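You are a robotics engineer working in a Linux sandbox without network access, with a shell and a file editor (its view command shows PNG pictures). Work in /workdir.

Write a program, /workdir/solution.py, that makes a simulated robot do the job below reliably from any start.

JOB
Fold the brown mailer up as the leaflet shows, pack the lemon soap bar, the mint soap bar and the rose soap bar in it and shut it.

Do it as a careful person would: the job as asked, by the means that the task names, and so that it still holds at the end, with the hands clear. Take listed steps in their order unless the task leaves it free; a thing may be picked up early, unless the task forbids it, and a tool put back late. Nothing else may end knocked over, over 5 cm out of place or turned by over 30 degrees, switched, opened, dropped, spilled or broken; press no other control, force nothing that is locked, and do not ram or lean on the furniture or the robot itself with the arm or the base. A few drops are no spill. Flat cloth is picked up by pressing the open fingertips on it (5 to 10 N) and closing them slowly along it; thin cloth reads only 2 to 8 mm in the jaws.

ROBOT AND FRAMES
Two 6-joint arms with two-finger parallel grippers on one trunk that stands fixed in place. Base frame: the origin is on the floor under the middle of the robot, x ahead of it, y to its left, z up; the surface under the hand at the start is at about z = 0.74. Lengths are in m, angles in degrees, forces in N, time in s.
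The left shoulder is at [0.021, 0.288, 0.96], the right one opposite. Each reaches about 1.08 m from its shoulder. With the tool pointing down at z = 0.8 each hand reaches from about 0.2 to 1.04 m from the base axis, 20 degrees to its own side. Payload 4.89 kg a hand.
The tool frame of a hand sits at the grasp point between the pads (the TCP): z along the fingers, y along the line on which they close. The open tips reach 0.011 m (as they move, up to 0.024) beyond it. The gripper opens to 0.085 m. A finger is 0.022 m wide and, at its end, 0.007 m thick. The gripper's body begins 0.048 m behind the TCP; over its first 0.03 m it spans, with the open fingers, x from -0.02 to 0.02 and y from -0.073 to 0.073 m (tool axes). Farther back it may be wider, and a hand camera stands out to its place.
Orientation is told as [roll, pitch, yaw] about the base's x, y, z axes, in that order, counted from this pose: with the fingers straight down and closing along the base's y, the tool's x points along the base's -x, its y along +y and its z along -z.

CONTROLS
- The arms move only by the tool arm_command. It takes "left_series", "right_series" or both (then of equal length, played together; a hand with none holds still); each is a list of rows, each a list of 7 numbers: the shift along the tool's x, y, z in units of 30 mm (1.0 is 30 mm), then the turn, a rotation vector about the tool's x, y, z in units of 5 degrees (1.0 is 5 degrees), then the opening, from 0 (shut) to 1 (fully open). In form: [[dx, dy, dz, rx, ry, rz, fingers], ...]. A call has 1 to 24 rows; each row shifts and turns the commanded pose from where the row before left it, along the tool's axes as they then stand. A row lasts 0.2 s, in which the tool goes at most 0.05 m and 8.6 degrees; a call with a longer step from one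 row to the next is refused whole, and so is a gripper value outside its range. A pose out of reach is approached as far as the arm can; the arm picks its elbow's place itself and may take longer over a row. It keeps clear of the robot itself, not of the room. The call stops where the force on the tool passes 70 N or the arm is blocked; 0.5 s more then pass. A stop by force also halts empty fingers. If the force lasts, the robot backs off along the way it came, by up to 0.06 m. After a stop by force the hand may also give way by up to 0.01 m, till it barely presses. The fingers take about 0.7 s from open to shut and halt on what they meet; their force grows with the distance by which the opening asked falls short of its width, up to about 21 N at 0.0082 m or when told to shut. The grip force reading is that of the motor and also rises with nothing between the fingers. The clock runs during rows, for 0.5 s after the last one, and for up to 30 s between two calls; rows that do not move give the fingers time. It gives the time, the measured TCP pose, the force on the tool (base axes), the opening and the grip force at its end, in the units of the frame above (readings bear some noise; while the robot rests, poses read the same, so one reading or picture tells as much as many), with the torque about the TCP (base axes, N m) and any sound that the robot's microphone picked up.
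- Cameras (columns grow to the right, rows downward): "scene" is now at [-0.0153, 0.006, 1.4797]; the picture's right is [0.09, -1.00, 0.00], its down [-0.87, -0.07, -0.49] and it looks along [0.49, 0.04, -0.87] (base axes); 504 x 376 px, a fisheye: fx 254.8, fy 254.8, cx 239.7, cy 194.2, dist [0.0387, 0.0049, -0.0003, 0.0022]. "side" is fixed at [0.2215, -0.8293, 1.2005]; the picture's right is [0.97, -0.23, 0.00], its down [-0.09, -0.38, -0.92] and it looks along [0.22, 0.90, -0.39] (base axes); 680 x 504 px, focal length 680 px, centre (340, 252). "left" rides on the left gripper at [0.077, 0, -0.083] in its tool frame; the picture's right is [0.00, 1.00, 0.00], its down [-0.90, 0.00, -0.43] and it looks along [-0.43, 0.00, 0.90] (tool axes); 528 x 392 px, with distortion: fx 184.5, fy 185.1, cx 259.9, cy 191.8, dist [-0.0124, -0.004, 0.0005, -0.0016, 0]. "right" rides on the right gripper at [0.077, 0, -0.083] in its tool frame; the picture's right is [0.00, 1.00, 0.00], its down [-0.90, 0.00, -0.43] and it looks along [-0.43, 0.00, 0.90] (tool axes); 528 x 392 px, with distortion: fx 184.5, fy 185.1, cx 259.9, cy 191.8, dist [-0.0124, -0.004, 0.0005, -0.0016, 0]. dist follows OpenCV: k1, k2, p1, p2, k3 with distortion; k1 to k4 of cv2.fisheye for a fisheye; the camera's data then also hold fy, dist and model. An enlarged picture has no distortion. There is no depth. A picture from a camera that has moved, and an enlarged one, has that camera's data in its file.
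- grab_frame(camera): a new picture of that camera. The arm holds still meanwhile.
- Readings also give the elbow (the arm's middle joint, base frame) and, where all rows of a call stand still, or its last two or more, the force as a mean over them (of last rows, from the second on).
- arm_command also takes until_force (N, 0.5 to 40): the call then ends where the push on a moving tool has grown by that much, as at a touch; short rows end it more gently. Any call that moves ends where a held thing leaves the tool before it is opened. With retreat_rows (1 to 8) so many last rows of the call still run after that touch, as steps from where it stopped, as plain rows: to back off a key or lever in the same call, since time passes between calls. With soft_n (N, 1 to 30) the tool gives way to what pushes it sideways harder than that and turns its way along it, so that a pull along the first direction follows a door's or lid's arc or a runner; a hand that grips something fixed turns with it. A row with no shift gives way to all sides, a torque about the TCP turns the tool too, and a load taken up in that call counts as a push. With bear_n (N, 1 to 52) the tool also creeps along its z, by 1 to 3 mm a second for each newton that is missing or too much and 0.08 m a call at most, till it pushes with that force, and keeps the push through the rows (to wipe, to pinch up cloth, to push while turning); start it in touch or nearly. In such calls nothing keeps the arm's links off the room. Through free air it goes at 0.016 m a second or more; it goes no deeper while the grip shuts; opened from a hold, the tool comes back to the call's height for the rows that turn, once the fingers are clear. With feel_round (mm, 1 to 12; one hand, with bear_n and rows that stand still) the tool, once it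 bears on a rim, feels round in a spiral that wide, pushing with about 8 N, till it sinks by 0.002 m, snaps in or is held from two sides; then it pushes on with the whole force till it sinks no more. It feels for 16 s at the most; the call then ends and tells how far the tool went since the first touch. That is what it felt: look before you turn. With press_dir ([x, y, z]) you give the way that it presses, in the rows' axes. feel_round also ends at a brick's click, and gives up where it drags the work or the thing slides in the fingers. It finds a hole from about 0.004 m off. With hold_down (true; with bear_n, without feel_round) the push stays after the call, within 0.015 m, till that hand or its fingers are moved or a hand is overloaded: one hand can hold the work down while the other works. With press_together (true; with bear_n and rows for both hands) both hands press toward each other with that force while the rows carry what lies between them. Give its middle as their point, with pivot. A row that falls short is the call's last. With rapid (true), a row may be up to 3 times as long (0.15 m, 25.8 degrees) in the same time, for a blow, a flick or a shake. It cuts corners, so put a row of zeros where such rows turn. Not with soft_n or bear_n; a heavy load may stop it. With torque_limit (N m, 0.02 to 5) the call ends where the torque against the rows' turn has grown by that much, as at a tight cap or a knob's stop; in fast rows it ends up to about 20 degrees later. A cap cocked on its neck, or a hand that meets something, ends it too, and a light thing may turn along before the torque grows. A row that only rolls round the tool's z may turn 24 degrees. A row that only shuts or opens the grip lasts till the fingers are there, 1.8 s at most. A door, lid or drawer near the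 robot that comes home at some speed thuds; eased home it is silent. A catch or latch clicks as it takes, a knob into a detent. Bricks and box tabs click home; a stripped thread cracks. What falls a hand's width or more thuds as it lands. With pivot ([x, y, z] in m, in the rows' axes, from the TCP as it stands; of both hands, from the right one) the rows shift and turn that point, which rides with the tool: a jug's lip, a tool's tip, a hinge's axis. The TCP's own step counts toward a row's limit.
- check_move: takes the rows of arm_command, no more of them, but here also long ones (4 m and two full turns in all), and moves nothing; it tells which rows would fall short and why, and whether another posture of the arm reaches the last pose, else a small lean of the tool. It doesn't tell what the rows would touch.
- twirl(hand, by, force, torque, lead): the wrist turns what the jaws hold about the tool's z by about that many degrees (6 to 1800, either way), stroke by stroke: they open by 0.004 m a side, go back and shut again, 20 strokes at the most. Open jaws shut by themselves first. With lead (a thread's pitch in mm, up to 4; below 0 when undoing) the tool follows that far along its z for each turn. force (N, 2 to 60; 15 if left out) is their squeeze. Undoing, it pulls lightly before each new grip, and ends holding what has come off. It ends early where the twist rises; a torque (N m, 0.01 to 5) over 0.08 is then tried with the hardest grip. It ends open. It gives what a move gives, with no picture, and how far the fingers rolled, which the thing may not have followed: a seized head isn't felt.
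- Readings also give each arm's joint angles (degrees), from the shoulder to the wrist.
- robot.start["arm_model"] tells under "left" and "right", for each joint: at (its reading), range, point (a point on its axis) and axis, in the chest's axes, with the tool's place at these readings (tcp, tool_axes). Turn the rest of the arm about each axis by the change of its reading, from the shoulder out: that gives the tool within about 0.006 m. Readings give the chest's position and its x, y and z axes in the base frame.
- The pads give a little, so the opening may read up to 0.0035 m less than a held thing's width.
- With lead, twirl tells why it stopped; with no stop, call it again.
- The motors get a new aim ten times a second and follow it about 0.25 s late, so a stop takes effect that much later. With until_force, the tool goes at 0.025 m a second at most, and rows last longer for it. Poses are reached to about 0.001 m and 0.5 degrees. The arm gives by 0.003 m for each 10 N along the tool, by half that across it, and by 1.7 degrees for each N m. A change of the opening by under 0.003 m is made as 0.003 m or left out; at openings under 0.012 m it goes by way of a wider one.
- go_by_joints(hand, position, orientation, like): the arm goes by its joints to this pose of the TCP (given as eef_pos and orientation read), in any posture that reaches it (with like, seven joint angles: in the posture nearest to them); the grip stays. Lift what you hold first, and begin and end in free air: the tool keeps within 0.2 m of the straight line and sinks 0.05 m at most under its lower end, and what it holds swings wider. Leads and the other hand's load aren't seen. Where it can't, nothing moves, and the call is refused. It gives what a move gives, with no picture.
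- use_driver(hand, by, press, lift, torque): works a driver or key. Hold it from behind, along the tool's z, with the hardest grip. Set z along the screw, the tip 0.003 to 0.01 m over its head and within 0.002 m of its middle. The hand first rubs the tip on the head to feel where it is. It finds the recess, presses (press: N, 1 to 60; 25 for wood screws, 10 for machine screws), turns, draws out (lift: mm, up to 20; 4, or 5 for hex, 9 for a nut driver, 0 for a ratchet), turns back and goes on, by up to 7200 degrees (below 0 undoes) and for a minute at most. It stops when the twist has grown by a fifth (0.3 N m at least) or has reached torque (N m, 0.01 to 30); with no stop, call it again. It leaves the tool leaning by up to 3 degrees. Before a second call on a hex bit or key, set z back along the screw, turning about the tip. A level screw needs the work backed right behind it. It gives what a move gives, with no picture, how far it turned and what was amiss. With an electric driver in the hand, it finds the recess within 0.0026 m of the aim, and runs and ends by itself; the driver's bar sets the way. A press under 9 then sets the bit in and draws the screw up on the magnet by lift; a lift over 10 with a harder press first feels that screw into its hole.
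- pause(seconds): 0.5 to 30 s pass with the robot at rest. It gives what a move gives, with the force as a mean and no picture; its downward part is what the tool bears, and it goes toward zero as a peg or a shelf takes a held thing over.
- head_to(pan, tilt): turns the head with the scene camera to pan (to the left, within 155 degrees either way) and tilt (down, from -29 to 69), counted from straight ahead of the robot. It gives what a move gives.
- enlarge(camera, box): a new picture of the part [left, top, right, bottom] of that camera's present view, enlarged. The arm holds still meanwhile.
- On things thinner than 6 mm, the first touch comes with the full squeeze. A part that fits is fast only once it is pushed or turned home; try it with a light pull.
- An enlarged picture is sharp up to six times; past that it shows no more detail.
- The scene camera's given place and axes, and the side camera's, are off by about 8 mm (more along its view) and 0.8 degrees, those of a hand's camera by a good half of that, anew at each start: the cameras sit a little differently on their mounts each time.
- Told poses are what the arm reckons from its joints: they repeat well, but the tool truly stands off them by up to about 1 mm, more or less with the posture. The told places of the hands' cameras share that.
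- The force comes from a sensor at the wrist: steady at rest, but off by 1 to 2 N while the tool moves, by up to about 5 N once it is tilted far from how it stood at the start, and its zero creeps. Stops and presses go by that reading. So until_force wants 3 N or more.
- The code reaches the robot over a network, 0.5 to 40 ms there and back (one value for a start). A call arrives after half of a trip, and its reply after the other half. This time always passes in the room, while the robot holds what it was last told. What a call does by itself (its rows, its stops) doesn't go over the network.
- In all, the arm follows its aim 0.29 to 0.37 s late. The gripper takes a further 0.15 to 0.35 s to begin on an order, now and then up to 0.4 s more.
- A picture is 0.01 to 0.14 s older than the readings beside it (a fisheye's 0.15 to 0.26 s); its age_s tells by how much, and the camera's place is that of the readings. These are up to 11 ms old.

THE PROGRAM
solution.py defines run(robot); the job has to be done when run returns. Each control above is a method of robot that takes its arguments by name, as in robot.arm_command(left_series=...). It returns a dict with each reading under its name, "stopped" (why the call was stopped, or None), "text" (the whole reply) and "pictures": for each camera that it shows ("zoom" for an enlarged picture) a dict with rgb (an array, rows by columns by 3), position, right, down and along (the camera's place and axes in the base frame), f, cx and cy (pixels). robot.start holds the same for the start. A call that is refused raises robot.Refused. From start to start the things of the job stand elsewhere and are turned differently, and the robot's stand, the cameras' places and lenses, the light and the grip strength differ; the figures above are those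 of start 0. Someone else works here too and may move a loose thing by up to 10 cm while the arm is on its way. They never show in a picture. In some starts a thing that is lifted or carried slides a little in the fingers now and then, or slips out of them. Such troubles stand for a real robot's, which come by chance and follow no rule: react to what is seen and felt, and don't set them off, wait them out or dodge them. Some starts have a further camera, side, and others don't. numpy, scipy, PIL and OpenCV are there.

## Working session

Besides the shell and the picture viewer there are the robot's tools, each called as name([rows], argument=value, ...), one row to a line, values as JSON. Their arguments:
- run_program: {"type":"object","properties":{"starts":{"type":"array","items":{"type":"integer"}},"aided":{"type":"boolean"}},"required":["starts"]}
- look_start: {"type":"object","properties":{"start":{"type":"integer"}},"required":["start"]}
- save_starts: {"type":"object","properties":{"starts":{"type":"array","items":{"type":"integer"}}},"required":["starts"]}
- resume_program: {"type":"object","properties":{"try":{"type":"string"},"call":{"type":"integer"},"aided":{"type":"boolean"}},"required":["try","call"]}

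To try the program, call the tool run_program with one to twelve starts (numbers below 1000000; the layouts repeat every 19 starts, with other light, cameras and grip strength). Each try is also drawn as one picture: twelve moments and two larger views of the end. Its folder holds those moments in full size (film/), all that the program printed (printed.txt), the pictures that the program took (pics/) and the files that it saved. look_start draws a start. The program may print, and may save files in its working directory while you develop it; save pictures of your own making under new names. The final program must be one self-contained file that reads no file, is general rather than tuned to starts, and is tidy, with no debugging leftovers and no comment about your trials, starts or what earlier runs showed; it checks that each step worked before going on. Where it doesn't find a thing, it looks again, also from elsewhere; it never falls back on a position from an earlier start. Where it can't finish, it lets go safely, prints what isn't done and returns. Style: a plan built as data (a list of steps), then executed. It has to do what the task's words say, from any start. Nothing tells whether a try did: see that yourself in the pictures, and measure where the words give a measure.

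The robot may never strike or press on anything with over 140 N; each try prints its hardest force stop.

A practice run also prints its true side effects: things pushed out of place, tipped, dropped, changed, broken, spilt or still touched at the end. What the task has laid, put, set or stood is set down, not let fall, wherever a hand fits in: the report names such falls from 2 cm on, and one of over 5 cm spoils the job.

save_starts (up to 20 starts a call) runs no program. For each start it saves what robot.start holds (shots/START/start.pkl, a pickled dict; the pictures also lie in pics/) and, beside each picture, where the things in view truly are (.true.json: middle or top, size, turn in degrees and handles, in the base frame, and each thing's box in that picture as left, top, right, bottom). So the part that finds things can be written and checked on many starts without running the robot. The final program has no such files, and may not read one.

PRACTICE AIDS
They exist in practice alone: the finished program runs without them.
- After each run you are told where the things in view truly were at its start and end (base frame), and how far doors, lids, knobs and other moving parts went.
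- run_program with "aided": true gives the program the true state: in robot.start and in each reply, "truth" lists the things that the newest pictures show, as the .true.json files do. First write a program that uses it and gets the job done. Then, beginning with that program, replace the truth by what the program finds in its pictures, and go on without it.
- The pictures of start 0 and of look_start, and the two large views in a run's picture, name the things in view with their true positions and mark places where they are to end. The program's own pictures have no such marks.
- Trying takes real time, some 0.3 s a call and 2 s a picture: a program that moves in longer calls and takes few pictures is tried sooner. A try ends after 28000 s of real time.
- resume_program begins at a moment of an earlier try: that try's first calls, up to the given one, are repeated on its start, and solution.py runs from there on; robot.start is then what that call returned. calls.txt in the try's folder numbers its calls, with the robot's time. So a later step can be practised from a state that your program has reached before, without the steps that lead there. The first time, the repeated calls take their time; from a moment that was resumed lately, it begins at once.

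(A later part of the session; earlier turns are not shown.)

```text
truly, at the start (base frame, m): brown mailer middle [0.41, 0.016, 0.741], turned 26.0 degrees; lemon soap bar middle [0.557, 0.284, 0.748], turned 140.0 degrees; brown mailer inside top [0.408, 0.019, 0.743], turned 26.0 degrees; mint soap bar middle [0.576, -0.168, 0.748], turned 154.0 degrees; rose soap bar middle [0.377, -0.225, 0.748], turned -70.0 degrees; filter housing middle [0.565, -0.353, 0.789], turned -90.0 degrees; filter housing middle [0.475, -0.353, 0.789], turned -90.0 degrees; filter housing middle [0.385, -0.353, 0.789], turned -90.0 degrees; brown mailer front wall middle [0.446, -0.059, 0.741], turned to 0.0 degrees (shut 90.0, open 0.0); brown mailer right front ear middle [0.547, -0.008, 0.741], turned to -0.0 degrees (shut 90.0, open 0.0); brown mailer left front ear middle [0.345, -0.107, 0.741], turned to -0.0 degrees (shut 90.0, open 0.0); silt cartridge middle [0.56, -0.435, 0.783], turned -90.0 degrees; mineral cartridge middle [0.48, -0.435, 0.783], turned -90.0 degrees; carbon cartridge middle [0.4, -0.435, 0.783], turned -90.0 degrees; red ringed valve middle [0.45, 0.38, 0.774], turned -90.0 degrees; soap parcel leaflet middle [0.738, 0.105, 0.873], turned -85.0 degrees
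truly, at the end (base frame, m): brown mailer middle [0.346, 0.012, 0.741], turned -89.0 degrees; lemon soap bar middle [0.352, 0.066, 0.751], turned 87.0 degrees; brown mailer inside top [0.35, 0.012, 0.743], turned -89.0 degrees; mint soap bar middle [0.351, -0.042, 0.751], turned -86.0 degrees; rose soap bar middle [0.348, 0.012, 0.751], turned -89.0 degrees; filter housing middle [0.385, -0.353, 0.789], turned -90.0 degrees; filter housing middle [0.475, -0.353, 0.789], turned -90.0 degrees; red ringed valve middle [0.45, 0.38, 0.774], turned -90.0 degrees; carbon cartridge middle [0.4, -0.435, 0.783], turned -90.0 degrees; mineral cartridge middle [0.48, -0.435, 0.783], turned -90.0 degrees; filter housing middle [0.565, -0.353, 0.789], turned -90.0 degrees; blue ringed valve middle [0.45, 0.438, 0.774], turned -90.0 degrees; spout ring middle [0.367, 0.405, 0.746], turned -90.0 degrees; blue button middle [0.52, 0.38, 0.747], turned -90.0 degrees; silt cartridge middle [0.56, -0.435, 0.783], turned -90.0 degrees; red button middle [0.52, 0.438, 0.747], turned -90.0 degrees
truly, parts that move: brown mailer front wall turns from 90 (shut) to 0 (open) degrees: 0 at the start, 0 to 151.4 on the way, 89.2 at the end; brown mailer right front ear turns from 90 (shut) to 0 (open) degrees: -0 at the start, -46.1 to 153.4 on the way, 89.9 at the end; brown mailer left front ear turns from 90 (shut) to 0 (open) degrees: -0 at the start, -46.1 to 153.1 on the way, 89.4 at the end; brown mailer right lid wing turns from 90 (shut) to 0 (open) degrees: 0 at the start, -0.1 to 147.5 on the way, 89 at the end; brown mailer back wall turns from 90 (shut) to 0 (open) degrees: -0 at the start, -0 to 147.2 on the way, 91.1 at the end; brown mailer right back ear turns from 90 (shut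) to 0 (open) degrees: 0 at the start, -26.3 to 157.8 on the way, 90 at the end; brown mailer lid turns from 90 (shut) to 0 (open) degrees: -0 at the start, -11.6 to 90.3 on the way, 90.2 at the end; brown mailer right outer wall turns from 90 (shut) to 0 (open) degrees: -0 at the start, -0.1 to 90.4 on the way, 89.6 at the end
The mailer is folded, packed and shut.

start 318: the program ran to its end; ended at 665 s after 307 calls; force stops 0; side effects: none; picture: runs/100_start318/film.png
truly, at the start (base frame, m): brown mailer middle [0.379, 0.02, 0.741], turned -67.0 degrees; lemon soap bar middle [0.604, 0.319, 0.748], turned 86.0 degrees; brown mailer inside top [0.383, 0.022, 0.743], turned -67.0 degrees; mint soap bar middle [0.606, -0.097, 0.748], turned -102.0 degrees; rose soap bar middle [0.681, -0.2, 0.748], turned 7.0 degrees; filter housing middle [0.615, -0.353, 0.789], turned -90.0 degrees; filter housing middle [0.525, -0.353, 0.789], turned -90.0 degrees; filter housing middle [0.435, -0.353, 0.789], turned -90.0 degrees; silt cartridge middle [0.61, -0.435, 0.783], turned -90.0 degrees; mineral cartridge middle [0.53, -0.435, 0.783], turned -90.0 degrees; brown mailer right inner wall middle [0.455, -0.158, 0.741], turned to -0.0 degrees (shut 90.0, open 0.0); brown mailer right wall top middle [0.442, -0.127, 0.741], turned to -0.0 degrees (shut 90.0, open 0.0); carbon cartridge middle [0.45, -0.435, 0.783], turned -90.0 degrees; brown mailer right back ear middle [0.498, -0.051, 0.741], turned to 0.0 degrees (shut 90.0, open 0.0); brown mailer right outer wall middle [0.428, -0.095, 0.741], turned to -0.0 degrees (shut 90.0, open 0.0); brown mailer tuck flap middle [0.602, 0.115, 0.741], turned to -0.0 degrees (shut 90.0, open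 0.0)
truly, at the end (base frame, m): brown mailer middle [0.396, 0.05, 0.741], turned -82.0 degrees; lemon soap bar middle [0.292, 0.169, 0.748], turned 70.0 degrees; brown mailer inside top [0.4, 0.051, 0.743], turned -82.0 degrees; mint soap bar middle [0.606, -0.097, 0.748], turned -102.0 degrees; rose soap bar middle [0.681, -0.2, 0.748], turned 7.0 degrees; filter housing middle [0.435, -0.353, 0.789], turned -90.0 degrees; brown mailer left lid wing middle [0.432, 0.162, 0.854], turned to 0.3 degrees (shut 90.0, open 0.0); filter housing middle [0.525, -0.353, 0.789], turned -90.0 degrees; carbon cartridge middle [0.45, -0.435, 0.783], turned -90.0 degrees; red ringed valve middle [0.5, 0.38, 0.774], turned -90.0 degrees; spout ring middle [0.417, 0.405, 0.746], turned -90.0 degrees; mineral cartridge middle [0.53, -0.435, 0.783], turned -90.0 degrees; brown mailer left wall top middle [0.383, 0.14, 0.804], turned to 93.1 degrees (shut 90.0, open 0.0); blue ringed valve middle [0.5, 0.438, 0.774], turned -90.0 degrees; filter housing middle [0.615, -0.353, 0.789], turned -90.0 degrees; brown mailer tuck flap middle [0.448, 0.058, 0.932], turned to -0.8 degrees (shut 90.0, open 0.0)
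truly, parts that move: brown mailer right inner wall turns from 90 (shut) to 0 (open) degrees: -0 at the start, -0 to 139.8 on the way, 86.2 at the end; brown mailer right wall top turns from 90 (shut) to 0 (open) degrees: -0 at the start, -0.5 to 94.6 on the way, 93.1 at the end; brown mailer right back ear turns from 90 (shut) to 0 (open) degrees: 0 at the start, -25.4 to 159 on the way, 89.4 at the end; brown mailer right outer wall turns from 90 (shut) to 0 (open) degrees: -0 at the start, -0 to 90.5 on the way, 89.6 at the end; brown mailer tuck flap turns from 90 (shut) to 0 (open) degrees: -0 at the start, -49.5 to 89.5 on the way, -0.8 at the end; brown mailer left lid wing turns from 90 (shut) to 0 (open) degrees: 0 at the start, 0 to 0.3 on the way, 0.3 at the end; brown mailer back wall turns from 90 (shut) to 0 (open) degrees: -0 at the start, -0 to 146.9 on the way, 89.4 at the end; brown mailer lid turns from 90 (shut) to 0 (open) degrees: -0 at the start, -0 to 6.2 on the way, 0.4 at the end
Trouble while trying to pack the lemon soap bar: stopped in row 14 (left hand): the held thing left the tool
Trouble while trying to pack the lemon soap bar: the fingers do not get round the lemon bar
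Trouble while trying to pack the lemon soap bar: a pose is out of reach
Trouble while trying to pack the lemon soap bar: a pose is out of reach
Trouble while trying to pack the lemon soap bar: a pose is out of reach
Trouble while trying to pack the lemon soap bar: a pose is out of reach
Trouble while trying to pack the lemon soap bar: a pose is out of reach
Trouble while trying to pack the lemon soap bar: a pose is out of reach
Not done: pack the lemon soap bar; pack the mint soap bar; pack the rose soap bar; fold the right lid wing in; fold the left lid wing in; crease the tuck flap; shut the lid.

start 319: the program ran to its end; ended at 833 s after 380 calls; force stops 0; side effects: none; picture: runs/100_start319/film.png
truly, at the start (base frame, m): brown mailer middle [0.302, 0.054, 0.741], turned -85.0 degrees; lemon soap bar middle [0.514, 0.285, 0.748], turned -178.0 degrees; brown mailer inside top [0.306, 0.054, 0.743], turned -85.0 degrees; mint soap bar middle [0.478, -0.156, 0.748], turned 76.0 degrees; rose soap bar middle [0.574, -0.08, 0.748], turned -113.0 degrees; red ringed valve middle [0.45, 0.38, 0.774], turned -90.0 degrees; blue button middle [0.52, 0.38, 0.747], turned -90.0 degrees; brown mailer left lid wing middle [0.457, 0.172, 0.741], turned to 0.0 degrees (shut 90.0, open 0.0); blue ringed valve middle [0.45, 0.438, 0.774], turned -90.0 degrees; red button middle [0.52, 0.438, 0.747], turned -90.0 degrees; filter housing middle [0.565, -0.353, 0.789], turned -90.0 degrees; brown mailer left back ear middle [0.374, 0.172, 0.741], turned to 0.0 degrees (shut 90.0, open 0.0); spout ring middle [0.367, 0.405, 0.746], turned -90.0 degrees; brown mailer tuck flap middle [0.543, 0.073, 0.741], turned to -0.0 degrees (shut 90.0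, open 0.0); brown mailer lid middle [0.466, 0.067, 0.741], turned to -0.0 degrees (shut 90.0, open 0.0); filter housing middle [0.475, -0.353, 0.789], turned -90.0 degrees
truly, at the end (base frame, m): brown mailer middle [0.345, 0.054, 0.741], turned -98.0 degrees; lemon soap bar middle [0.356, 0.104, 0.751], turned 77.0 degrees; brown mailer inside top [0.349, 0.053, 0.743], turned -98.0 degrees; mint soap bar middle [0.341, -0.001, 0.751], turned 86.0 degrees; rose soap bar middle [0.348, 0.052, 0.751], turned -98.0 degrees; filter housing middle [0.385, -0.353, 0.789], turned -90.0 degrees; filter housing middle [0.475, -0.353, 0.789], turned -90.0 degrees; red ringed valve middle [0.45, 0.38, 0.774], turned -90.0 degrees; carbon cartridge middle [0.4, -0.435, 0.783], turned -90.0 degrees; mineral cartridge middle [0.48, -0.435, 0.783], turned -90.0 degrees; filter housing middle [0.565, -0.353, 0.789], turned -90.0 degrees; blue ringed valve middle [0.45, 0.438, 0.774], turned -90.0 degrees; spout ring middle [0.367, 0.405, 0.746], turned -90.0 degrees; brown mailer left wall top middle [0.357, 0.143, 0.805], turned to 89.5 degrees (shut 90.0, open 0.0); blue button middle [0.52, 0.38, 0.747], turned -90.0 degrees; silt cartridge middle [0.56, -0.435, 0.783], turned -90.0 degrees
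truly, parts that move: brown mailer left lid wing turns from 90 (shut) to 0 (open) degrees: 0 at the start, 0 to 147.6 on the way, 89 at the end; brown mailer left back ear turns from 90 (shut) to 0 (open) degrees: 0 at the start, -25.8 to 159.9 on the way, 89.5 at the end; brown mailer tuck flap turns from 90 (shut) to 0 (open) degrees: -0 at the start, -50.6 to 117.3 on the way, 89.2 at the end; brown mailer lid turns from 90 (shut) to 0 (open) degrees: -0 at the start, -11 to 90.4 on the way, 90.4 at the end; brown mailer back wall turns from 90 (shut) to 0 (open) degrees: -0 at the start, -0 to 147.1 on the way, 91.1 at the end; brown mailer right back ear turns from 90 (shut) to 0 (open) degrees: 0 at the start, -25.8 to 157.8 on the way, 89.6 at the end; brown mailer left outer wall turns from 90 (shut) to 0 (open) degrees: -0 at the start, -0.1 to 90.5 on the way, 89.6 at the end; brown mailer front wall turns from 90 (shut) to 0 (open) degrees: 0 at the start, 0 to 152 on the way, 89.2 at the end
Trouble while trying to pack the lemon soap bar: stopped in row 7 (left hand): the held thing left the tool
The mailer is folded, packed and shut.
```

```bash
cd /workdir; ls; cat runs/100_start318/printed.txt | tail -40; tail -40 runs/100_start318/calls.txt | cut -c1-220
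```

```text
dev
pics
runs
shots
solution.py
src
src_057
start0
Trouble while trying to pack the lemon soap bar: stopped in row 14 (left hand): the held thing left the tool
Trouble while trying to pack the lemon soap bar: the fingers do not get round the lemon bar
Trouble while trying to pack the lemon soap bar: a pose is out of reach
Trouble while trying to pack the lemon soap bar: a pose is out of reach
Trouble while trying to pack the lemon soap bar: a pose is out of reach
Trouble while trying to pack the lemon soap bar: a pose is out of reach
Trouble while trying to pack the lemon soap bar: a pose is out of reach
Trouble while trying to pack the lemon soap bar: a pose is out of reach
Not done: pack the lemon soap bar; pack the mint soap bar; pack the rose soap bar; fold the right lid wing in; fold the left lid wing in; crease the tuck flap; shut the lid.
268 575.7 s arm_command
269 580.4 s arm_command
270 580.4 s enlarge
271 580.4 s enlarge
272 580.4 s enlarge
273 588.8 s arm_command
274 591.4 s arm_command
275 592.5 s arm_command
276 597.2 s arm_command
277 597.2 s enlarge
278 597.3 s enlarge
279 597.3 s enlarge
280 605.6 s arm_command
281 608.3 s arm_command
282 609.4 s arm_command
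283 614.0 s arm_command
284 614.0 s enlarge
285 614.1 s enlarge
286 614.1 s enlarge
287 622.4 s arm_command
288 625.0 s arm_command
289 626.1 s arm_command
290 630.8 s arm_command
291 630.8 s enlarge
292 630.9 s enlarge
293 630.9 s enlarge
294 639.5 s arm_command
295 642.1 s arm_command
296 643.2 s arm_command
297 647.9 s arm_command
298 647.9 s enlarge
299 648.0 s enlarge
300 648.0 s enlarge
301 656.5 s arm_command
302 659.2 s arm_command
303 660.2 s arm_command
304 664.9 s arm_command
305 664.9 s enlarge
306 665.0 s enlarge
307 665.0 s enlarge
```

```bash
cd /workdir; cat src/f_t_bars.py
```

```text
# ---------------------------------------------------------------- handling the bars

GRIP_HEIGHT, SAFE_HEIGHT = 8, 260
SQUEEZED, LOOSE, OPEN = -8, 5, 17
ARM_BASES = {side: np.array([60., -420 * side]) for side in HAND}
WRIST_LENGTH, LEAST_REACH = 262, 295
LOOKOUTS = [(140, -30, 160), (0, 160, SAFE_HEIGHT), (190, 160, SAFE_HEIGHT), (240, -10, SAFE_HEIGHT), (20, -30, 160)]

# What the jaws span and how the hand leans. Only the packing grasp fits into the mailer with its lid standing.
Grasp = namedtuple('Grasp', 'span lean')
PACKING_GRASP = Grasp(BAR_WIDTH, -10)
OTHER_GRASPS = [Grasp(span, lean) for span in (BAR_WIDTH, BAR_LENGTH) for lean in (-35, 0, 35)]

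# `start` is the frame of the grasp on the bench, `stops` are the frames and heights that the bar then passes.
Carry = namedtuple('Carry', 'side grasp start stops')

# The hand and the bar in it as balls: x, y, height over the fingertips, radius, and how far y follows the opening.
HAND_BALLS = np.array([(x, y * sign, height, radius, follows * sign) for sign in (-1, 1) for x, y, height, radius, follows in (
    (-27, 14, 5, 10, 0), (27, 14, 5, 10, 0), (0, 3, 12, 11, .5), (0, 12, 50, 17, .5), (0, 43, 90, 20, .1))]
                      + [(0, 0, 120, 42, 0), (0, 0, 190, 45, 0), (76, 0, 122, 34, 0), (-34, 0, 122, 30, 0)], float)


def shortfall(distances, wanted):
    """The squares of what the distances lack, summed over the last axis."""
    return (np.maximum(0, wanted - distances) ** 2).sum(-1)


def block_distance(points, R, shift, corners):
    local = (points - shift) @ R
    return np.linalg.norm(np.maximum(0, np.maximum(corners.min(0) - local, local - corners.max(0))), axis=-1)


def grip_pose(grasp, frame, w=GRIP_HEIGHT, gap=SQUEEZED):
    return frame.pose(0, 0, w, min(grasp.span + gap, 85), lean_v=grasp.lean)


def approach(grasp, frame):
    """High over a bar, hovering over it, and with the open jaws round it."""
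    around = grip_pose(grasp, frame, gap=OPEN)
    return [at_height(backed(around, 72), frame.origin[2] + SAFE_HEIGHT), backed(around, 72), around]


def way_of(carry):
    return [grip_pose(carry.grasp, frame, w) for frame, w in carry.stops]


def tightness(job, carry):
    """How close the hand comes to the mailer, the other bars, the clutter, the wall behind the bench and its own arm's base."""
    way = approach(carry.grasp, carry.start) + way_of(carry)
    poses = track_along(way[0], way[1:], 20)
    x, y, height, radii, follows = HAND_BALLS.T
    balls = np.array([pose.tip + np.c_[x, y + follows * pose.width, -height] @ pose.R.T for pose in poses])
    blocks = [(*job.mailer.placings[name], RIMS[name][0]) for name in PANELS] + [(bar.R, bar.origin, BAR_BLOCK) for bar in job.bars.values()]
    gaps = np.min([block_distance(balls, *block) for block in blocks], axis=0) - radii
    low = np.where(balls[..., 2] - radii < job.frame.origin[2] + 110, .4, .03)
    wrists = np.array([backed(pose, WRIST_LENGTH).tip[:2] for pose in poses])
    return (shortfall(gaps, 16).sum() + 30 * shortfall(gaps.min(0), 1)
            + (low * np.maximum(0, 16 + radii - job.clutter.distance(balls)) ** 2).sum()
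            + 3 * shortfall(job.clutter.back_edge - wrists[:, 0], 80)
            + shortfall(np.linalg.norm(wrists - ARM_BASES[carry.side], axis=1), LEAST_REACH))


def same_grasp(a, b):
    return a.side == b.side and abs(a.start.yaw - b.start.yaw) < 20


def best_carry(job, bar, routes, grasps, begun=None):
    """Of all ways to take a bar, and all `routes` from there, the one with the most room and the least height.

    The grasp of a `begun` carry is only given up for a clearly better one.
    """
    side = begun.side if begun else 1 if job.frame.local(bar.origin)[0] > 0 else -1
    best = np.inf, None
    for grasp in grasps:
        for yaw in (bar.yaw + 90 * (grasp.span == BAR_LENGTH)) % 180 - np.array([0, 180, 360]):
            start = Frame(*bar.origin[:2], job.frame.origin[2], yaw)
            for stops in routes(side, grasp, start) if abs(yaw + 90) < 160 else []:
                carry = Carry(side, grasp, start, stops)
                cost = 1500 * (grasp != PACKING_GRASP) + 3 * stops[0][1] + .5 * abs(yaw + 90) + .2 * sum(
                    np.linalg.norm(a.origin - b.origin) + abs(a.yaw - b.yaw) for (a, _), (b, _) in zip(stops, stops[1:]))
                cost += 400 * bool(begun and not same_grasp(carry, begun))
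                if cost < best[0]:
                    best = min(best, (cost + tightness(job, carry), carry), key=lambda plan: plan[0])
    return best[1]


def bar_in(job, picture, name, centre, distance):
    strength, bar = search_bar(picture, name, centre, distance, 1. if distance < 130 else 2.)
    return bar if strength > BAR_SEEN else search_upturned_bar(picture, name, job.frame)


def find_bar(job, name):
    """Look for a bar with the scene camera, and then from the hands, all over the bench."""
    job.park()
    see_bars(job)
    for (u, v, w), side in product(LOOKOUTS, HAND):
        if name not in job.bars:
            bar = bar_in(job, job.view_from(side, (u, v, w)), name, job.frame.point(side * u, v + 30, BAR_HEIGHT), 200)
            job.bars.update({name: bar} if bar else {})
    if name not in job.bars:
        raise Trouble(f'the {name} bar is not in sight')


def hover_over(job, name, routes, grasps):
    """Bring a hand over a bar, following it if it has been moved; returns the plan for carrying it."""
    for _ in range(4):
        if name not in job.bars:
            find_bar(job, name)
        believed = job.bars.pop(name)
        first = best_carry(job, believed, routes, grasps)
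        high, hovering, _ = approach(first.grasp, first.start)
        job.arms.move({first.side: [at_height(job.arms.aim[first.side], high.tip[2]), high, hovering]})
        bar = bar_in(job, job.grab(HAND[first.side]), name, believed.origin, 110)
        if bar and np.linalg.norm(bar.origin - believed.origin) < 15:
            carry = best_carry(job, bar, routes, [first.grasp], first)
            if same_grasp(carry, first):
                return carry
        job.bars.update({name: bar} if bar else {})
        job.arms.move({first.side: [high, at_height(PARKED[first.side], high.tip[2])]})
    raise Trouble(f'the {name} bar is not where it was seen')


def take_bar(job, name, routes, grasps=(PACKING_GRASP, *OTHER_GRASPS)):
    """Grip a bar and carry it along the best of the routes."""
    carry = hover_over(job, name, routes, grasps)
    side, around = carry.side, grip_pose(carry.grasp, carry.start, gap=OPEN)
    job.arms.move({side: [backed(around, 45)]})
    if job.arms.move({side: [around]}, guard=6):
        raise Trouble(f'the fingers do not get round the {name} bar')
    job.arms.move({side: [grip_pose(carry.grasp, carry.start, gap=gap) for gap in (10, 2) + (SQUEEZED,) * 4]})
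    if abs(job.arms.measured(side).width - carry.grasp.span) > 4:
        raise Trouble(f'the {name} bar is not between the fingers')
    job.arms.move({side: way_of(carry)}, carrying=True)
    return carry


def set_down(job, name, carry):
    """Lay the bar in the hand on the bench at the end of its route."""
    side, grasp, (frame, _) = carry.side, carry.grasp, carry.stops[-1]
    job.arms.move({side: [grip_pose(grasp, frame, 25)]}, carrying=True)
    job.arms.move({side: [grip_pose(grasp, frame, GRIP_HEIGHT - 2)]}, step=3, guard=5, carrying=True)
    high, hovering, around = approach(grasp, frame)
    job.arms.move({side: [job.arms.aim[side]._replace(width=around.width)] * 4 + [hovering, high]})
    job.bars[name] = Frame(*frame.point(0, 0, BAR_HEIGHT), frame.yaw + 90 * (grasp.span == BAR_LENGTH))
```

```bash
cd /workdir; cat src/d_arms.py; cat src/h_pack.py
```

```text
# ---------------------------------------------------------------- the arms

MAX_ROWS = 24


def between(a, b, count):
    """Poses at equal steps from a (left out) to b."""
    turn = Rotation.from_matrix(a.R.T @ b.R).as_rotvec()
    return [Pose(a.tip + (b.tip - a.tip) * t, a.R @ Rotation.from_rotvec(turn * t).as_matrix(), a.width + (b.width - a.width) * t)
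            for t in np.arange(1, count + 1) / count]


def turn_between(a, b):
    return np.degrees(Rotation.from_matrix(a.R.T @ b.R).magnitude())


def track_along(start, way, step):
    """One pose for each row of a move along a way, at most `step` apart."""
    track = []
    for a, b in zip([start] + way, way):
        rows = max(np.linalg.norm(b.tip - a.tip) / step, turn_between(a, b) / min(8, 3 + step / 4), abs(b.width - a.width) / 22, 1)
        track += between(a, b, int(np.ceil(rows - 1e-6)))
    return track


class Arms:
    def __init__(self, robot):
        self.robot, self.reply = robot, robot.start
        self.aim = {side: self.measured(side) for side in HAND}
        self.clicks = 0

    def measured(self, side):
        R = rot('xyz', self.reply[HAND[side] + '_orientation']) @ DOWN
        width = float(np.clip(self.reply[HAND[side] + '_grip_width'] * 1000, 0, 85))
        return Pose(np.array(self.reply[HAND[side] + '_eef_pos']) * 1000 + R[:, 2] * tip_length(width), R, width)

    def force(self, side):
        return np.array(self.reply[HAND[side] + '_force'])

    def wait(self, seconds):
        self.reply = self.robot.pause(seconds=seconds)

    def play(self, tracks, guard):
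        """Send one call's rows. The fingers get their orders a row early, as they start later than the arm."""
        arguments, aim = {'until_force': guard} if guard else {}, dict(self.aim)
        for side, track in tracks.items():
            rows = arguments[HAND[side] + '_series'] = []
            for pose, following in zip(track[:MAX_ROWS], track[1:] + track[-1:]):
                shift = aim[side].R.T @ (tcp_of(pose) - tcp_of(aim[side])) / 30
                turn = Rotation.from_matrix(aim[side].R.T @ pose.R).as_rotvec(degrees=True) / 5
                rows.append([*map(float, shift), *map(float, turn), float(np.clip(following.width / 85, 0, 1))])
                aim[side] = pose
        self.reply, self.aim = self.robot.arm_command(**arguments), aim
        self.clicks += bool(re.search(r'heard:.*click', self.reply['text']))

    def move(self, ways, step=36., guard=None, carrying=False):
        """Move the hands along {side: poses}. With a guard (N) a touch ends the move; returns whether one did."""
        tracks = {side: track_along(self.aim[side], way, step) for side, way in ways.items()}
        for _ in range(40):
            length = max(map(len, tracks.values()))
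            tracks = {side: track + track[-1:] * (length - len(track)) for side, track in tracks.items()}
            self.play(tracks, guard)
            stopped = self.reply['stopped']
            if stopped:
                wanted, self.aim = self.aim, {side: self.measured(side) for side in HAND}
                if 'left the tool' not in stopped and guard:
                    # A stop also takes the push off a hand that holds the card down.
                    for side in HAND.keys() - ways.keys():
                        if np.linalg.norm(wanted[side].tip - self.aim[side].tip) > 3:
                            self.move({side: [wanted[side]]}, step=4)
                    return True
                if 'left the tool' not in stopped or carrying:
                    raise Trouble(stopped.split(';')[0])
                # Card that slides out from between the fingers stops a call too; go on from there.
                row = re.search(r'row (\d+)', stopped)
                done = min(int(row.group(1)) if row else MAX_ROWS, length) - 1
                tracks = {side: track_along(self.aim[side], tracks[side][done:] if side in tracks else [wanted[side]], step)
                          for side in HAND}
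            elif 'out of reach' in self.reply['text']:
                self.aim.update({side: self.measured(side) for side in tracks})
                raise Trouble('a pose is out of reach')
            elif length <= MAX_ROWS:
                return False
            else:
                tracks = {side: track[MAX_ROWS:] for side, track in tracks.items()}
        raise Trouble('the hands keep being stopped')


# ---------------------------------------------------------------- packing

OVER_WALLS = 86


def routes_to_mailer(job, side, grasp, start):
    """Ways round the standing lid to the mailer's side."""
    def at(u, v, yaw):
        return Frame(*job.frame.point(side * u, v), yaw)

    u, v, _ = job.frame.local(start.origin)
    square = place_of(job.frame)[2]
    yaws = [yaw for yaw in (start.yaw, square, square - 80, square + 80) if max(abs(yaw - start.yaw), abs(yaw - square)) < 140]
    for lane, w, yaw, turn_first in product([abs(u), 180, 220, 260], [36, OVER_WALLS, SAFE_HEIGHT], yaws, (True, False)):
        stops = [(start, w), (at(lane, v, yaw if turn_first else start.yaw), w), (at(np.clip(lane, 180, 260), min(v, -25), yaw), w)]
        if grasp == PACKING_GRASP:
            yield stops + [(at(165, -15, square), max(w, OVER_WALLS))]
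        else:
            yield stops + [(at(195, -25, yaw), w), (at(195, -25, yaw), 25)]


def in_mailer(job, u, w, width):
    return job.frame.pose(u, 4, w, width, lean_v=PACKING_GRASP.lean)


def lies_inside(job, bar):
    return (abs(job.frame.local(bar.origin)[:2]) < (85, 50)).all()


def push_across(job, side, slot, start):
    """Push a bar from u = start to an outer place, which the open hand is too wide to reach.

    The light box may slide along with the bar, so the other hand holds it if there is room for both.
    """
    behind_bar = np.clip(start * slot - 36, -40, 0)
    held = side == slot and behind_bar > -15
    job.arms.move({side: [in_mailer(job, behind_bar * slot, 40, 0)] * 3})
    if held:
        job.hold(-side, ON_WALL, look=False)
    job.arms.move({side: [in_mailer(job, u * slot, 12.5, 0) for u in (*np.arange(behind_bar, 17, 8), 19, 22)]
                   + [in_mailer(job, 16 * slot, w, 0) for w in (14, 40)]})
    if held:
        job.release(-side, ON_WALL)
        job.arms.move({-side: [PARKED[-side]]})


def lay_in(job, name, slot):
    """Fetch a bar and set it down in the mailer; returns the side of the hand that did it."""
    routes, inside = partial(routes_to_mailer, job), partial(in_mailer, job)
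    carry = take_bar(job, name, routes)
    if carry.grasp != PACKING_GRASP:
        set_down(job, name, carry)
        carry = take_bar(job, name, routes, [PACKING_GRASP])

    side, u, squeezed, loose = carry.side, 26 * slot, BAR_WIDTH + SQUEEZED, BAR_WIDTH + LOOSE
    job.look()
    job.arms.move({side: [inside(u, OVER_WALLS, squeezed)]}, carrying=True)
    job.arms.move({side: [inside(u, 8.5 if slot else 14, squeezed)]}, guard=5, carrying=True)
    w = job.frame.local(job.arms.measured(side).tip)[2]
    # There is room under the lid for a bar that has to lie on another one.
    if w > 2 * BAR_HEIGHT:
        beside = Frame(*job.frame.point(195 * side, -25), job.frame.yaw)
        job.arms.move({side: [inside(u, 100, squeezed), grip_pose(PACKING_GRASP, beside, 100)]}, carrying=True)
        set_down(job, name, carry._replace(stops=[(beside, 100)]))
        raise Trouble(f'the {name} bar does not go down into the mailer')
    job.arms.move({side: [inside(u, w, loose)] * 4 + [inside(u, w + 25, loose)]})
    job.arms.move({side: [inside(10 * slot, w + 26, 25)]})
    if slot and w < BAR_HEIGHT:
        push_across(job, side, slot, u)
    return side


def pack_bar(job, name, slot):
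    """Lay a bar in the left (-1), middle (0) or right (1) third of the mailer, unless it has slipped in already."""
    if name not in job.bars:
        find_bar(job, name)
    if lies_inside(job, job.bars[name]):
        side, u = slot or 1, job.frame.local(job.bars[name].origin)[0]
        if 0 < u * slot < 48:
            job.arms.move({side: [in_mailer(job, 0, 110, 0)]})
            push_across(job, side, slot, u)
    else:
        side = lay_in(job, name, slot)
    job.arms.move({side: [in_mailer(job, 10 * side, 110, 30)]})
    bar = bar_in(job, job.grab(HAND[side]), name, job.frame.point(0, 0, CARD + BAR_HEIGHT), 80)
    job.go(side, [(200, -30, 200, 0)])
    if not bar or not lies_inside(job, bar):
        raise Trouble(f'the {name} bar is not seen in the mailer')
```

```bash
cd /workdir; ls runs/100_start318 runs/100_start318/film; ls runs/100_start318/pics | tail -40; sed -n 225,270p runs/100_start318/calls.txt; cat src/j_plan.py; cat src/e_job.py
```

```text
runs/100_start318:
calls.txt
film
film.png
pics
printed.txt
solution.py

runs/100_start318/film:
00_0s.png
01_27s.png
02_49s.png
03_84s.png
04_117s.png
05_152s.png
06_200s.png
07_256s.png
08_333s.png
09_439s.png
10_547s.png
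11_665s.png
304_zoom.json
304_zoom.png
305_zoom.json
305_zoom.png
311_zoom.json
311_zoom.png
312_zoom.json
312_zoom.png
313_zoom.json
313_zoom.png
318_zoom.json
318_zoom.png
319_zoom.json
319_zoom.png
320_zoom.json
320_zoom.png
326_zoom.json
326_zoom.png
327_zoom.json
327_zoom.png
328_zoom.json
328_zoom.png
333_zoom.json
333_zoom.png
334_zoom.json
334_zoom.png
335_zoom.json
335_zoom.png
341_zoom.json
341_zoom.png
342_zoom.json
342_zoom.png
343_zoom.json
343_zoom.png
348_zoom.json
348_zoom.png
349_zoom.json
349_zoom.png
350_zoom.json
350_zoom.png
225 489.4 s arm_command
226 491.7 s arm_command
227 491.7 s enlarge
228 497.6 s arm_command
229 498.6 s pause
230 498.6 s grab_frame
231 500.2 s arm_command
232 502.7 s arm_command
233 505.2 s arm_command
234 508.9 s arm_command
235 509.8 s arm_command
236 511.8 s arm_command
237 515.1 s arm_command
238 519.6 s arm_command
239 520.6 s pause
240 520.6 s grab_frame
241 522.1 s arm_command
242 524.6 s arm_command
243 527.1 s arm_command
244 530.5 s arm_command
245 533.1 s arm_command
246 535.8 s arm_command
247 538.5 s arm_command
248 539.5 s arm_command
249 541.0 s arm_command
250 541.0 s enlarge
251 541.1 s enlarge
252 541.1 s enlarge
253 547.2 s arm_command
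254 548.2 s pause
255 548.2 s grab_frame
256 549.6 s arm_command
257 552.2 s arm_command
258 554.9 s arm_command
259 556.0 s arm_command
260 558.6 s arm_command
261 562.3 s arm_command
262 563.8 s arm_command
263 563.8 s enlarge
264 563.9 s enlarge
265 563.9 s enlarge
266 571.9 s arm_command
267 574.6 s arm_command
268 575.7 s arm_command
269 580.4 s arm_command
270 580.4 s enlarge


# ---------------------------------------------------------------- the plan

# `creases` are the angles that the step leaves, its aim first; `views` are hand pictures that help to check them.
Step = namedtuple('Step', 'name action arguments creases views attempts', defaults=((), None, (), ATTEMPTS))


def build_plan():
    over_front_ear = (130, 90, 170, 0, 0, 0, 0)
    beside_box = (200, 0, 130, 0, 90, 0, 0)
    plan = [
        Step('find the blank and the bars', survey),
        Step('make room round the blank', make_room, attempts=8),
        Step('fold the front wall up', fold_front_wall, (), {FRONT: 88, **both('front ear', -18)}),
        Step('raise the back wall and the lid', raise_back, (), {BACK: 76, LID: 3}),
        Step('crease the back wall', crease_back_wall, (), {BACK: 88, LID: 1, **both('back ear', -12)}),
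    ]
    for side in (-1, 1):
        plan += [
            Step(f'fold the {HAND[side]} back ear in', fold_back_ear, (side,), {part(side, 'back ear'): 87, BACK: 82}),
            Step(f'fold the {HAND[side]} front ear in', fold_front_ear, (side,), {part(side, 'front ear'): 97, FRONT: 79},
                 [(side, over_front_ear)]),
        ]
    plan.append(Step('square the front and back walls', square_walls, (), {BACK: 89, FRONT: 89}))
    for side in (1, -1):
        creases = {part(side, name): 90 for name in ('outer wall', 'wall top', 'inner wall', 'front ear', 'back ear')}
        plan.append(Step(f'fold the {HAND[side]} side wall up and roll it in', fold_side, (side,), creases))
    for name, slot in (('lemon', -1), ('mint', 1), ('rose', 0)):
        plan.append(Step(f'pack the {name} soap bar', pack_bar, (name, slot), attempts=8))
    for side in (1, -1):
        plan.append(Step(f'fold the {HAND[side]} lid wing in', fold_wing, (side,), {part(side, 'lid wing'): 88}))
    return plan + [
        Step('crease the tuck flap', crease_flap, (-1,), {FLAP: 37}),
        Step('shut the lid', shut_lid, (-1,), {LID: 90, FLAP: 90}, [(-1, beside_box)]),
    ]


def recover(job):
    """After trouble: get the hands clear and see where the mailer and the bars are now."""
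    for action in [Job.withdraw] * bool(job.mailer) + [Job.look, see_bars] * bool(job.clutter):
        try:
            action(job)
        except (Trouble, job.robot.Refused) as trouble:
            print(f'Trouble while recovering: {trouble}')


def carry_out(job, step):
    """Do a step and check it, trying again where it fails; returns whether it is done."""
    for _ in range(step.attempts):
        try:
            if job.workplace is not None:
                bring_back(job)
            step.action(job, *step.arguments)
            job.park()
            if step.creases:
                job.confirm(step.creases, step.views)
            return True
        except (Trouble, job.robot.Refused) as trouble:
            print(f'Trouble while trying to {step.name}: {trouble}')
            recover(job)
    return False


def run(robot):
    job, plan = Job(robot), build_plan()
    for index, step in enumerate(plan):
        if not carry_out(job, step):
            print('Not done: ' + '; '.join(step.name for step in plan[index:]) + '.')
            return
    print('The mailer is folded, packed and shut.')


# ---------------------------------------------------------------- what the robot knows, and how it looks and holds

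PARKED = {side: Pose(np.array([420., -320 * side, 950]), DOWN, 0.) for side in HAND}
WELL_SEEN = .5

# How a hand holds the card down: the keys that lead there, the key where it touches, how much deeper it aims
# and how far along v, to brace the card against the other hand's push.
Hold = namedtuple('Hold', 'approach spot depth brace', defaults=(0,))


def raised(key, height):
    return (*key[:2], key[2] + height, *key[3:])


class Job:
    def __init__(self, robot):
        self.robot, self.arms = robot, Arms(robot)
        self.cameras = {name: Camera(name) for name in MOUNT_SPREAD}
        self.wide = self.mailer = self.clutter = self.workplace = None
        self.bars = {}

    @property
    def frame(self):
        return self.mailer.frame

    def go(self, side, keys, **options):
        return self.arms.move({side: self.frame.path(keys, side)}, **options)

    def force(self, side):
        """The force on a hand in the mailer's axes."""
        return self.arms.force(side) @ self.frame.R

    def nearer_hand(self, v):
        """The side whose arm is nearer to a point on the mailer's middle line."""
        return 1 if self.frame.point(0, v)[1] < 0 else -1

    def park(self):
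        self.arms.move({side: [pose] for side, pose in PARKED.items()})

    def grab(self, name):
        self.arms.wait(.5)
        return Picture(self.cameras[name], self.robot.grab_frame(camera=name)['pictures'][name])

    def zoom(self, centre, radius):
        """An enlarged scene picture of what lies within a radius of a point."""
        pixel, (rows, columns) = self.wide.project(centre), self.wide.shape
        half = radius * self.wide.data['f'] / np.linalg.norm(centre - self.wide.position)
        left, top = np.clip(pixel - half, 0, [columns - 2 * half, rows - 2 * half])
        box = [int(left), int(top), int(left + 2 * half), int(top + 2 * half)]
        return Picture(self.cameras['scene'], self.robot.enlarge(camera='scene', box=box)['pictures']['zoom'])

    def view_from(self, side, key):
        """A picture from a hand, which goes there from its parking place and back."""
        self.go(side, [key])
        picture = self.grab(HAND[side])
        self.arms.move({side: [PARKED[side]]})
        return picture

    def locate(self, expected):
        """Fit the mailer in the expected shape to a new scene picture, searching for it if it is not where it was."""
        boxed = all(expected.angles[part(side, 'outer wall')] > 80 for side in HAND)
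        loose = [name for name, slab in zip(PANELS, expected.slabs) if slab[:, 2].max() > self.frame.origin[2] + 70]
        for turn in (20, 60, 180):
            picture = self.zoom(expected.frame.point(0, 50, 20), 170 if boxed else 260)
            fitted, share = fit([picture], expected, loose)
            if share > WELL_SEEN:
                self.mailer = self.mailer.moved(fitted.frame)
                return picture, fitted
            expected = search_mailer(self.grab('scene'), expected, 160, turn) or expected
        raise Trouble('the mailer is not seen in the shape that it should have')

    def look(self):
        """Bring the mailer's place up to date; returns how far its corners have moved."""
        before = self.frame
        self.locate(self.mailer)
        return max(np.linalg.norm(self.frame.point(u, 0) - before.point(u, 0)) for u in (-90, 90))

    def confirm(self, creases, views=()):
        """Check in pictures that creases now rest at {name: angle}; the first one is the step's aim."""
        picture, fitted = self.locate(self.mailer.folded(creases))
        pictures = [picture] + [self.view_from(*view) for view in views]
        name = next(iter(creases))
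        angle = gauge(pictures, fitted.folded({name: creases[name]}), name)
        if abs(angle - creases[name]) > 20:
            self.mailer = self.mailer.folded({name: angle})
            raise Trouble(f'the {name} stands at {angle:.0f} degrees instead of {creases[name]}')
        self.mailer = self.mailer.folded(creases)

    def hold(self, side, hold, look=True):
        """Press the card down with one hand, and make sure that it is where it was seen."""
        self.go(side, hold.approach)
        if self.go(side, [raised(hold.spot, 9)], guard=7):
            raise Trouble('something is in the way of the holding hand')
        u, v, w, *rest = hold.spot
        self.go(side, [raised(hold.spot, height) for height in (6, 3, 0, -3)] + [(u, v + hold.brace, w - hold.depth, *rest)])
        if self.force(side)[2] < 9:
            raise Trouble('the holding hand finds nothing to press on')
        if look and self.look() > 6:
            raise Trouble('the mailer has moved')

    def release(self, side, hold):
        self.go(side, [raised(hold.spot, 6)] + hold.approach[::-1])

    def feel_level(self, side, key):
        """Touch the flat card at a key; returns how much higher than believed this hand finds it there."""
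        self.go(side, [raised(key, 30), raised(key, 7)])
        touched = self.go(side, [raised(key, -6)], step=2, guard=4)
        level = self.frame.local(self.arms.measured(side).tip)[2] - key[2]
        if not touched or abs(level) > 4:
            raise Trouble('the flat card is not felt where it should be')
        self.go(side, [raised(key, 12)])
        return level

    def withdraw(self):
        """Let go, and take both hands out of wherever they are to their parking places; a holding hand goes last."""
        bench = self.frame.origin[2]
        for side in sorted(HAND, key=lambda side: self.force(side)[2]):
            if self.arms.reply[HAND[side] + '_grasp_force'] > 8 and self.arms.measured(side).width > BAR_WIDTH - 4:
                self.arms.move({side: [at_height(self.arms.aim[side], bench + 8)]}, step=3, guard=5)
            pose = self.arms.measured(side)
            u, v, w = self.frame.local(pose.tip)
            if w > 240:
                continue
            pose = pose._replace(width=min(pose.width + 20, 85) if pose.width > 1.5 else 0)
            beside = 100 < abs(u) < 160 and abs(v) < 110 and w < 170
            clear = pose._replace(tip=self.frame.point(190 * np.sign(u), v, w + 20)) if beside else backed(pose, 70)
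            for way in ([pose] * 4 + [backed(pose, 12), clear], [at_height(clear, bench + 260)]):
                with suppress(Trouble):
                    self.arms.move({side: way}, step=12)
        self.park()
```

View /workdir/runs/100_start318/film.png

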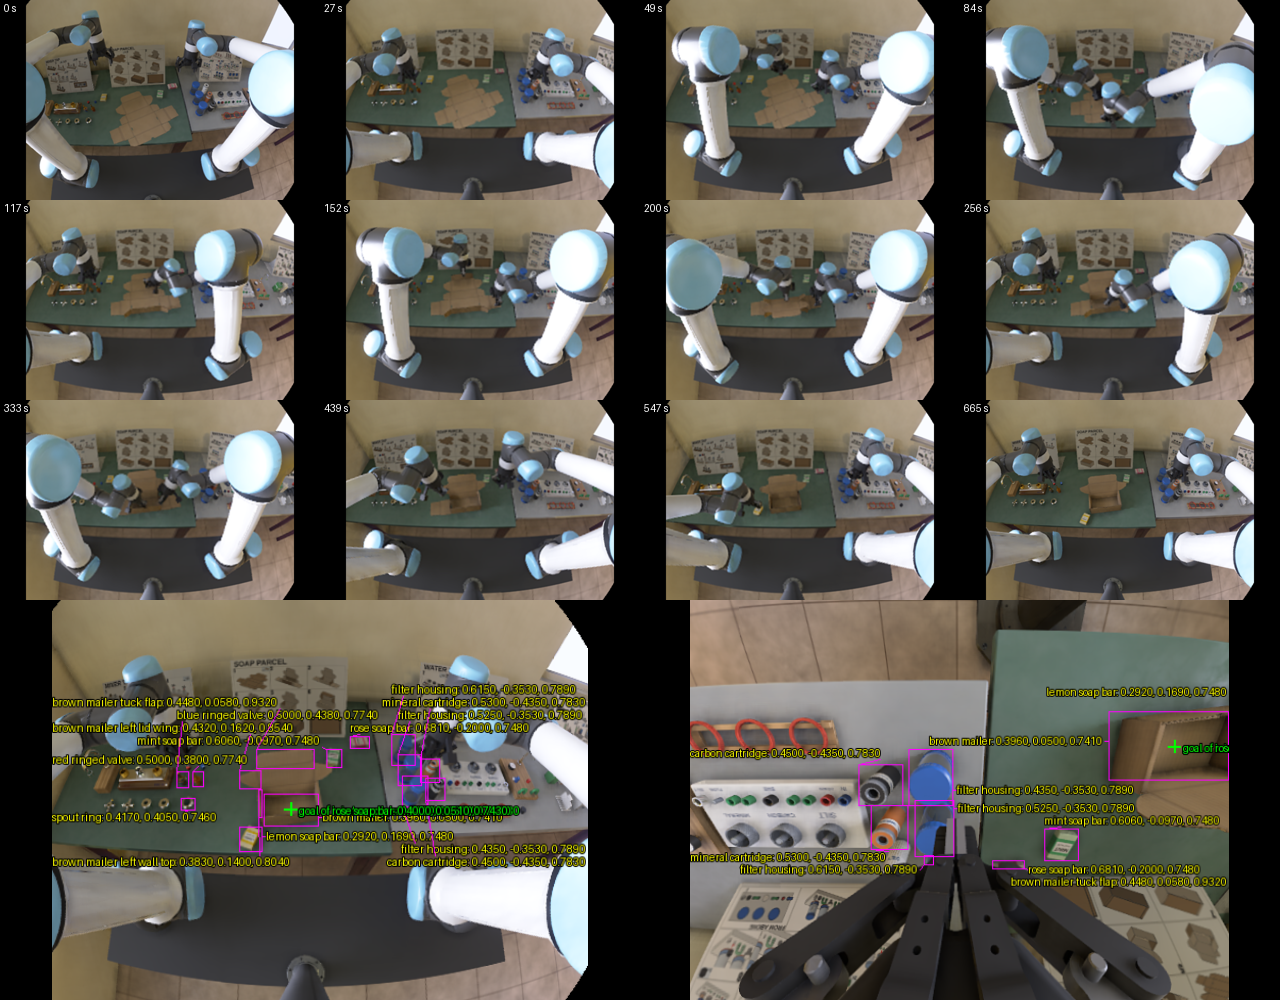

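```bash
cd /workdir; cat dev/build; cat dev/s; ls dev; cat dev/debug.py 2>/dev/null | head -120
```

```text
#!/usr/bin/env python3
"""build [final] [last=N] [resume=runs/x/sNN.pkl] [extra=file.py]"""
import sys, glob, zlib, base64, pickle, subprocess
o = dict((a.split('=', 1) + [''])[:2] for a in sys.argv[1:])
s = ''.join(open(f).read() for f in sorted(glob.glob('/workdir/src/*.py')))
if 'final' not in o:
    r = base64.b64encode(zlib.compress(open(o['resume'], 'rb').read())).decode() if 'resume' in o else ''
    if r: print('resume at call', pickle.load(open(o['resume'], 'rb'))['n'])
    s += open('/workdir/dev/shim.py').read() + 'RESUME = %r\nLAST = %s\n' % (r, o.get('last', None))
    if 'extra' in o: s += open(o['extra']).read()
compile(s, 'solution.py', 'exec'); open('/workdir/solution.py', 'w').write(s)
subprocess.run('python3 -m pyflakes /workdir/solution.py 2>/dev/null | grep -v redefinition', shell=True)
#!/usr/bin/env python3
"""short report on the last n runs"""
import sys, glob, re
n = int(sys.argv[1]) if len(sys.argv) > 1 else 1
last = sorted({d.split('/')[-1][:3] for d in glob.glob('/workdir/runs/*')})[-n:]
for d in sorted(glob.glob('/workdir/runs/*')):
    if d.split('/')[-1][:3] not in last: continue
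    try: L = open(d + '/log.txt').read().split('\n')
    except OSError: print(d, 'no log'); continue
    print('#####', d[9:]); step = ''; worst = [0, 0]; share = 1; fmax = (0, ''); gs = []; clicks = 0
    for i, l in enumerate(L):
        if l.startswith('=='): step = l.split()[1]
        elif l.startswith(('!!', 'ALL', 'END', 'Trace', '  File')) or 'Error' in l: print(step, l[:200])
        elif l.startswith('  next'): print(step, l)
        elif l.startswith('  fit'):
            if step != '0': share = min(share, float(l.split()[3]))
            m = re.search(r'err \[(.*?)\]', l)
            if m and step != '0': e = [float(x) for x in m.group(1).split()]; worst = [max(worst[0], abs(e[0]), abs(e[1])), max(worst[1], abs(e[2]))]
        elif l.startswith('  gauge'): gs.append(re.search(r' (-?\d+)( |$)', l).group(1))
        elif 'heard' in l:
            if 'click' in l: clicks += 1
            else: print(step, l)
        elif 'MOVED' in l: print(step, l[:200])
        elif l.startswith('   (') and 'left the tool' not in l and 'changed by' not in l and step != '0': print(step, l)
        for m in re.finditer(r'F (\S+)', l):
            f = max(abs(float(x)) for x in m.group(1).split(','))
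            if f > fmax[0]: fmax = (f, step)
    print('  worst err', worst, 'share', share, 'fmax', fmax, 'clicks', clicks, 'gauges', ' '.join(gs))
a_core.py
b_dbg.py
build
c_walls.py
cam.py
d
d_ears.py
drift.py
e_side.py
ear.py
ear2.py
ear3.py
f_pack.py
fake.py
g_shut.py
geo.py
ik.py
kin.py
l
lay.py
lib.py
m
mk
mont.py
old
opt.py
ov.py
pk.py
reg.py
s
shim.py
sub.py
t.py
t2.py
t3.py
t4.py
t5.py
t6.py
t7.py
t8.py
top.py
v1.py
vt.py
x.py
x1.py
x2.py
x3.py
x4.py
x5.py
x6.py
```

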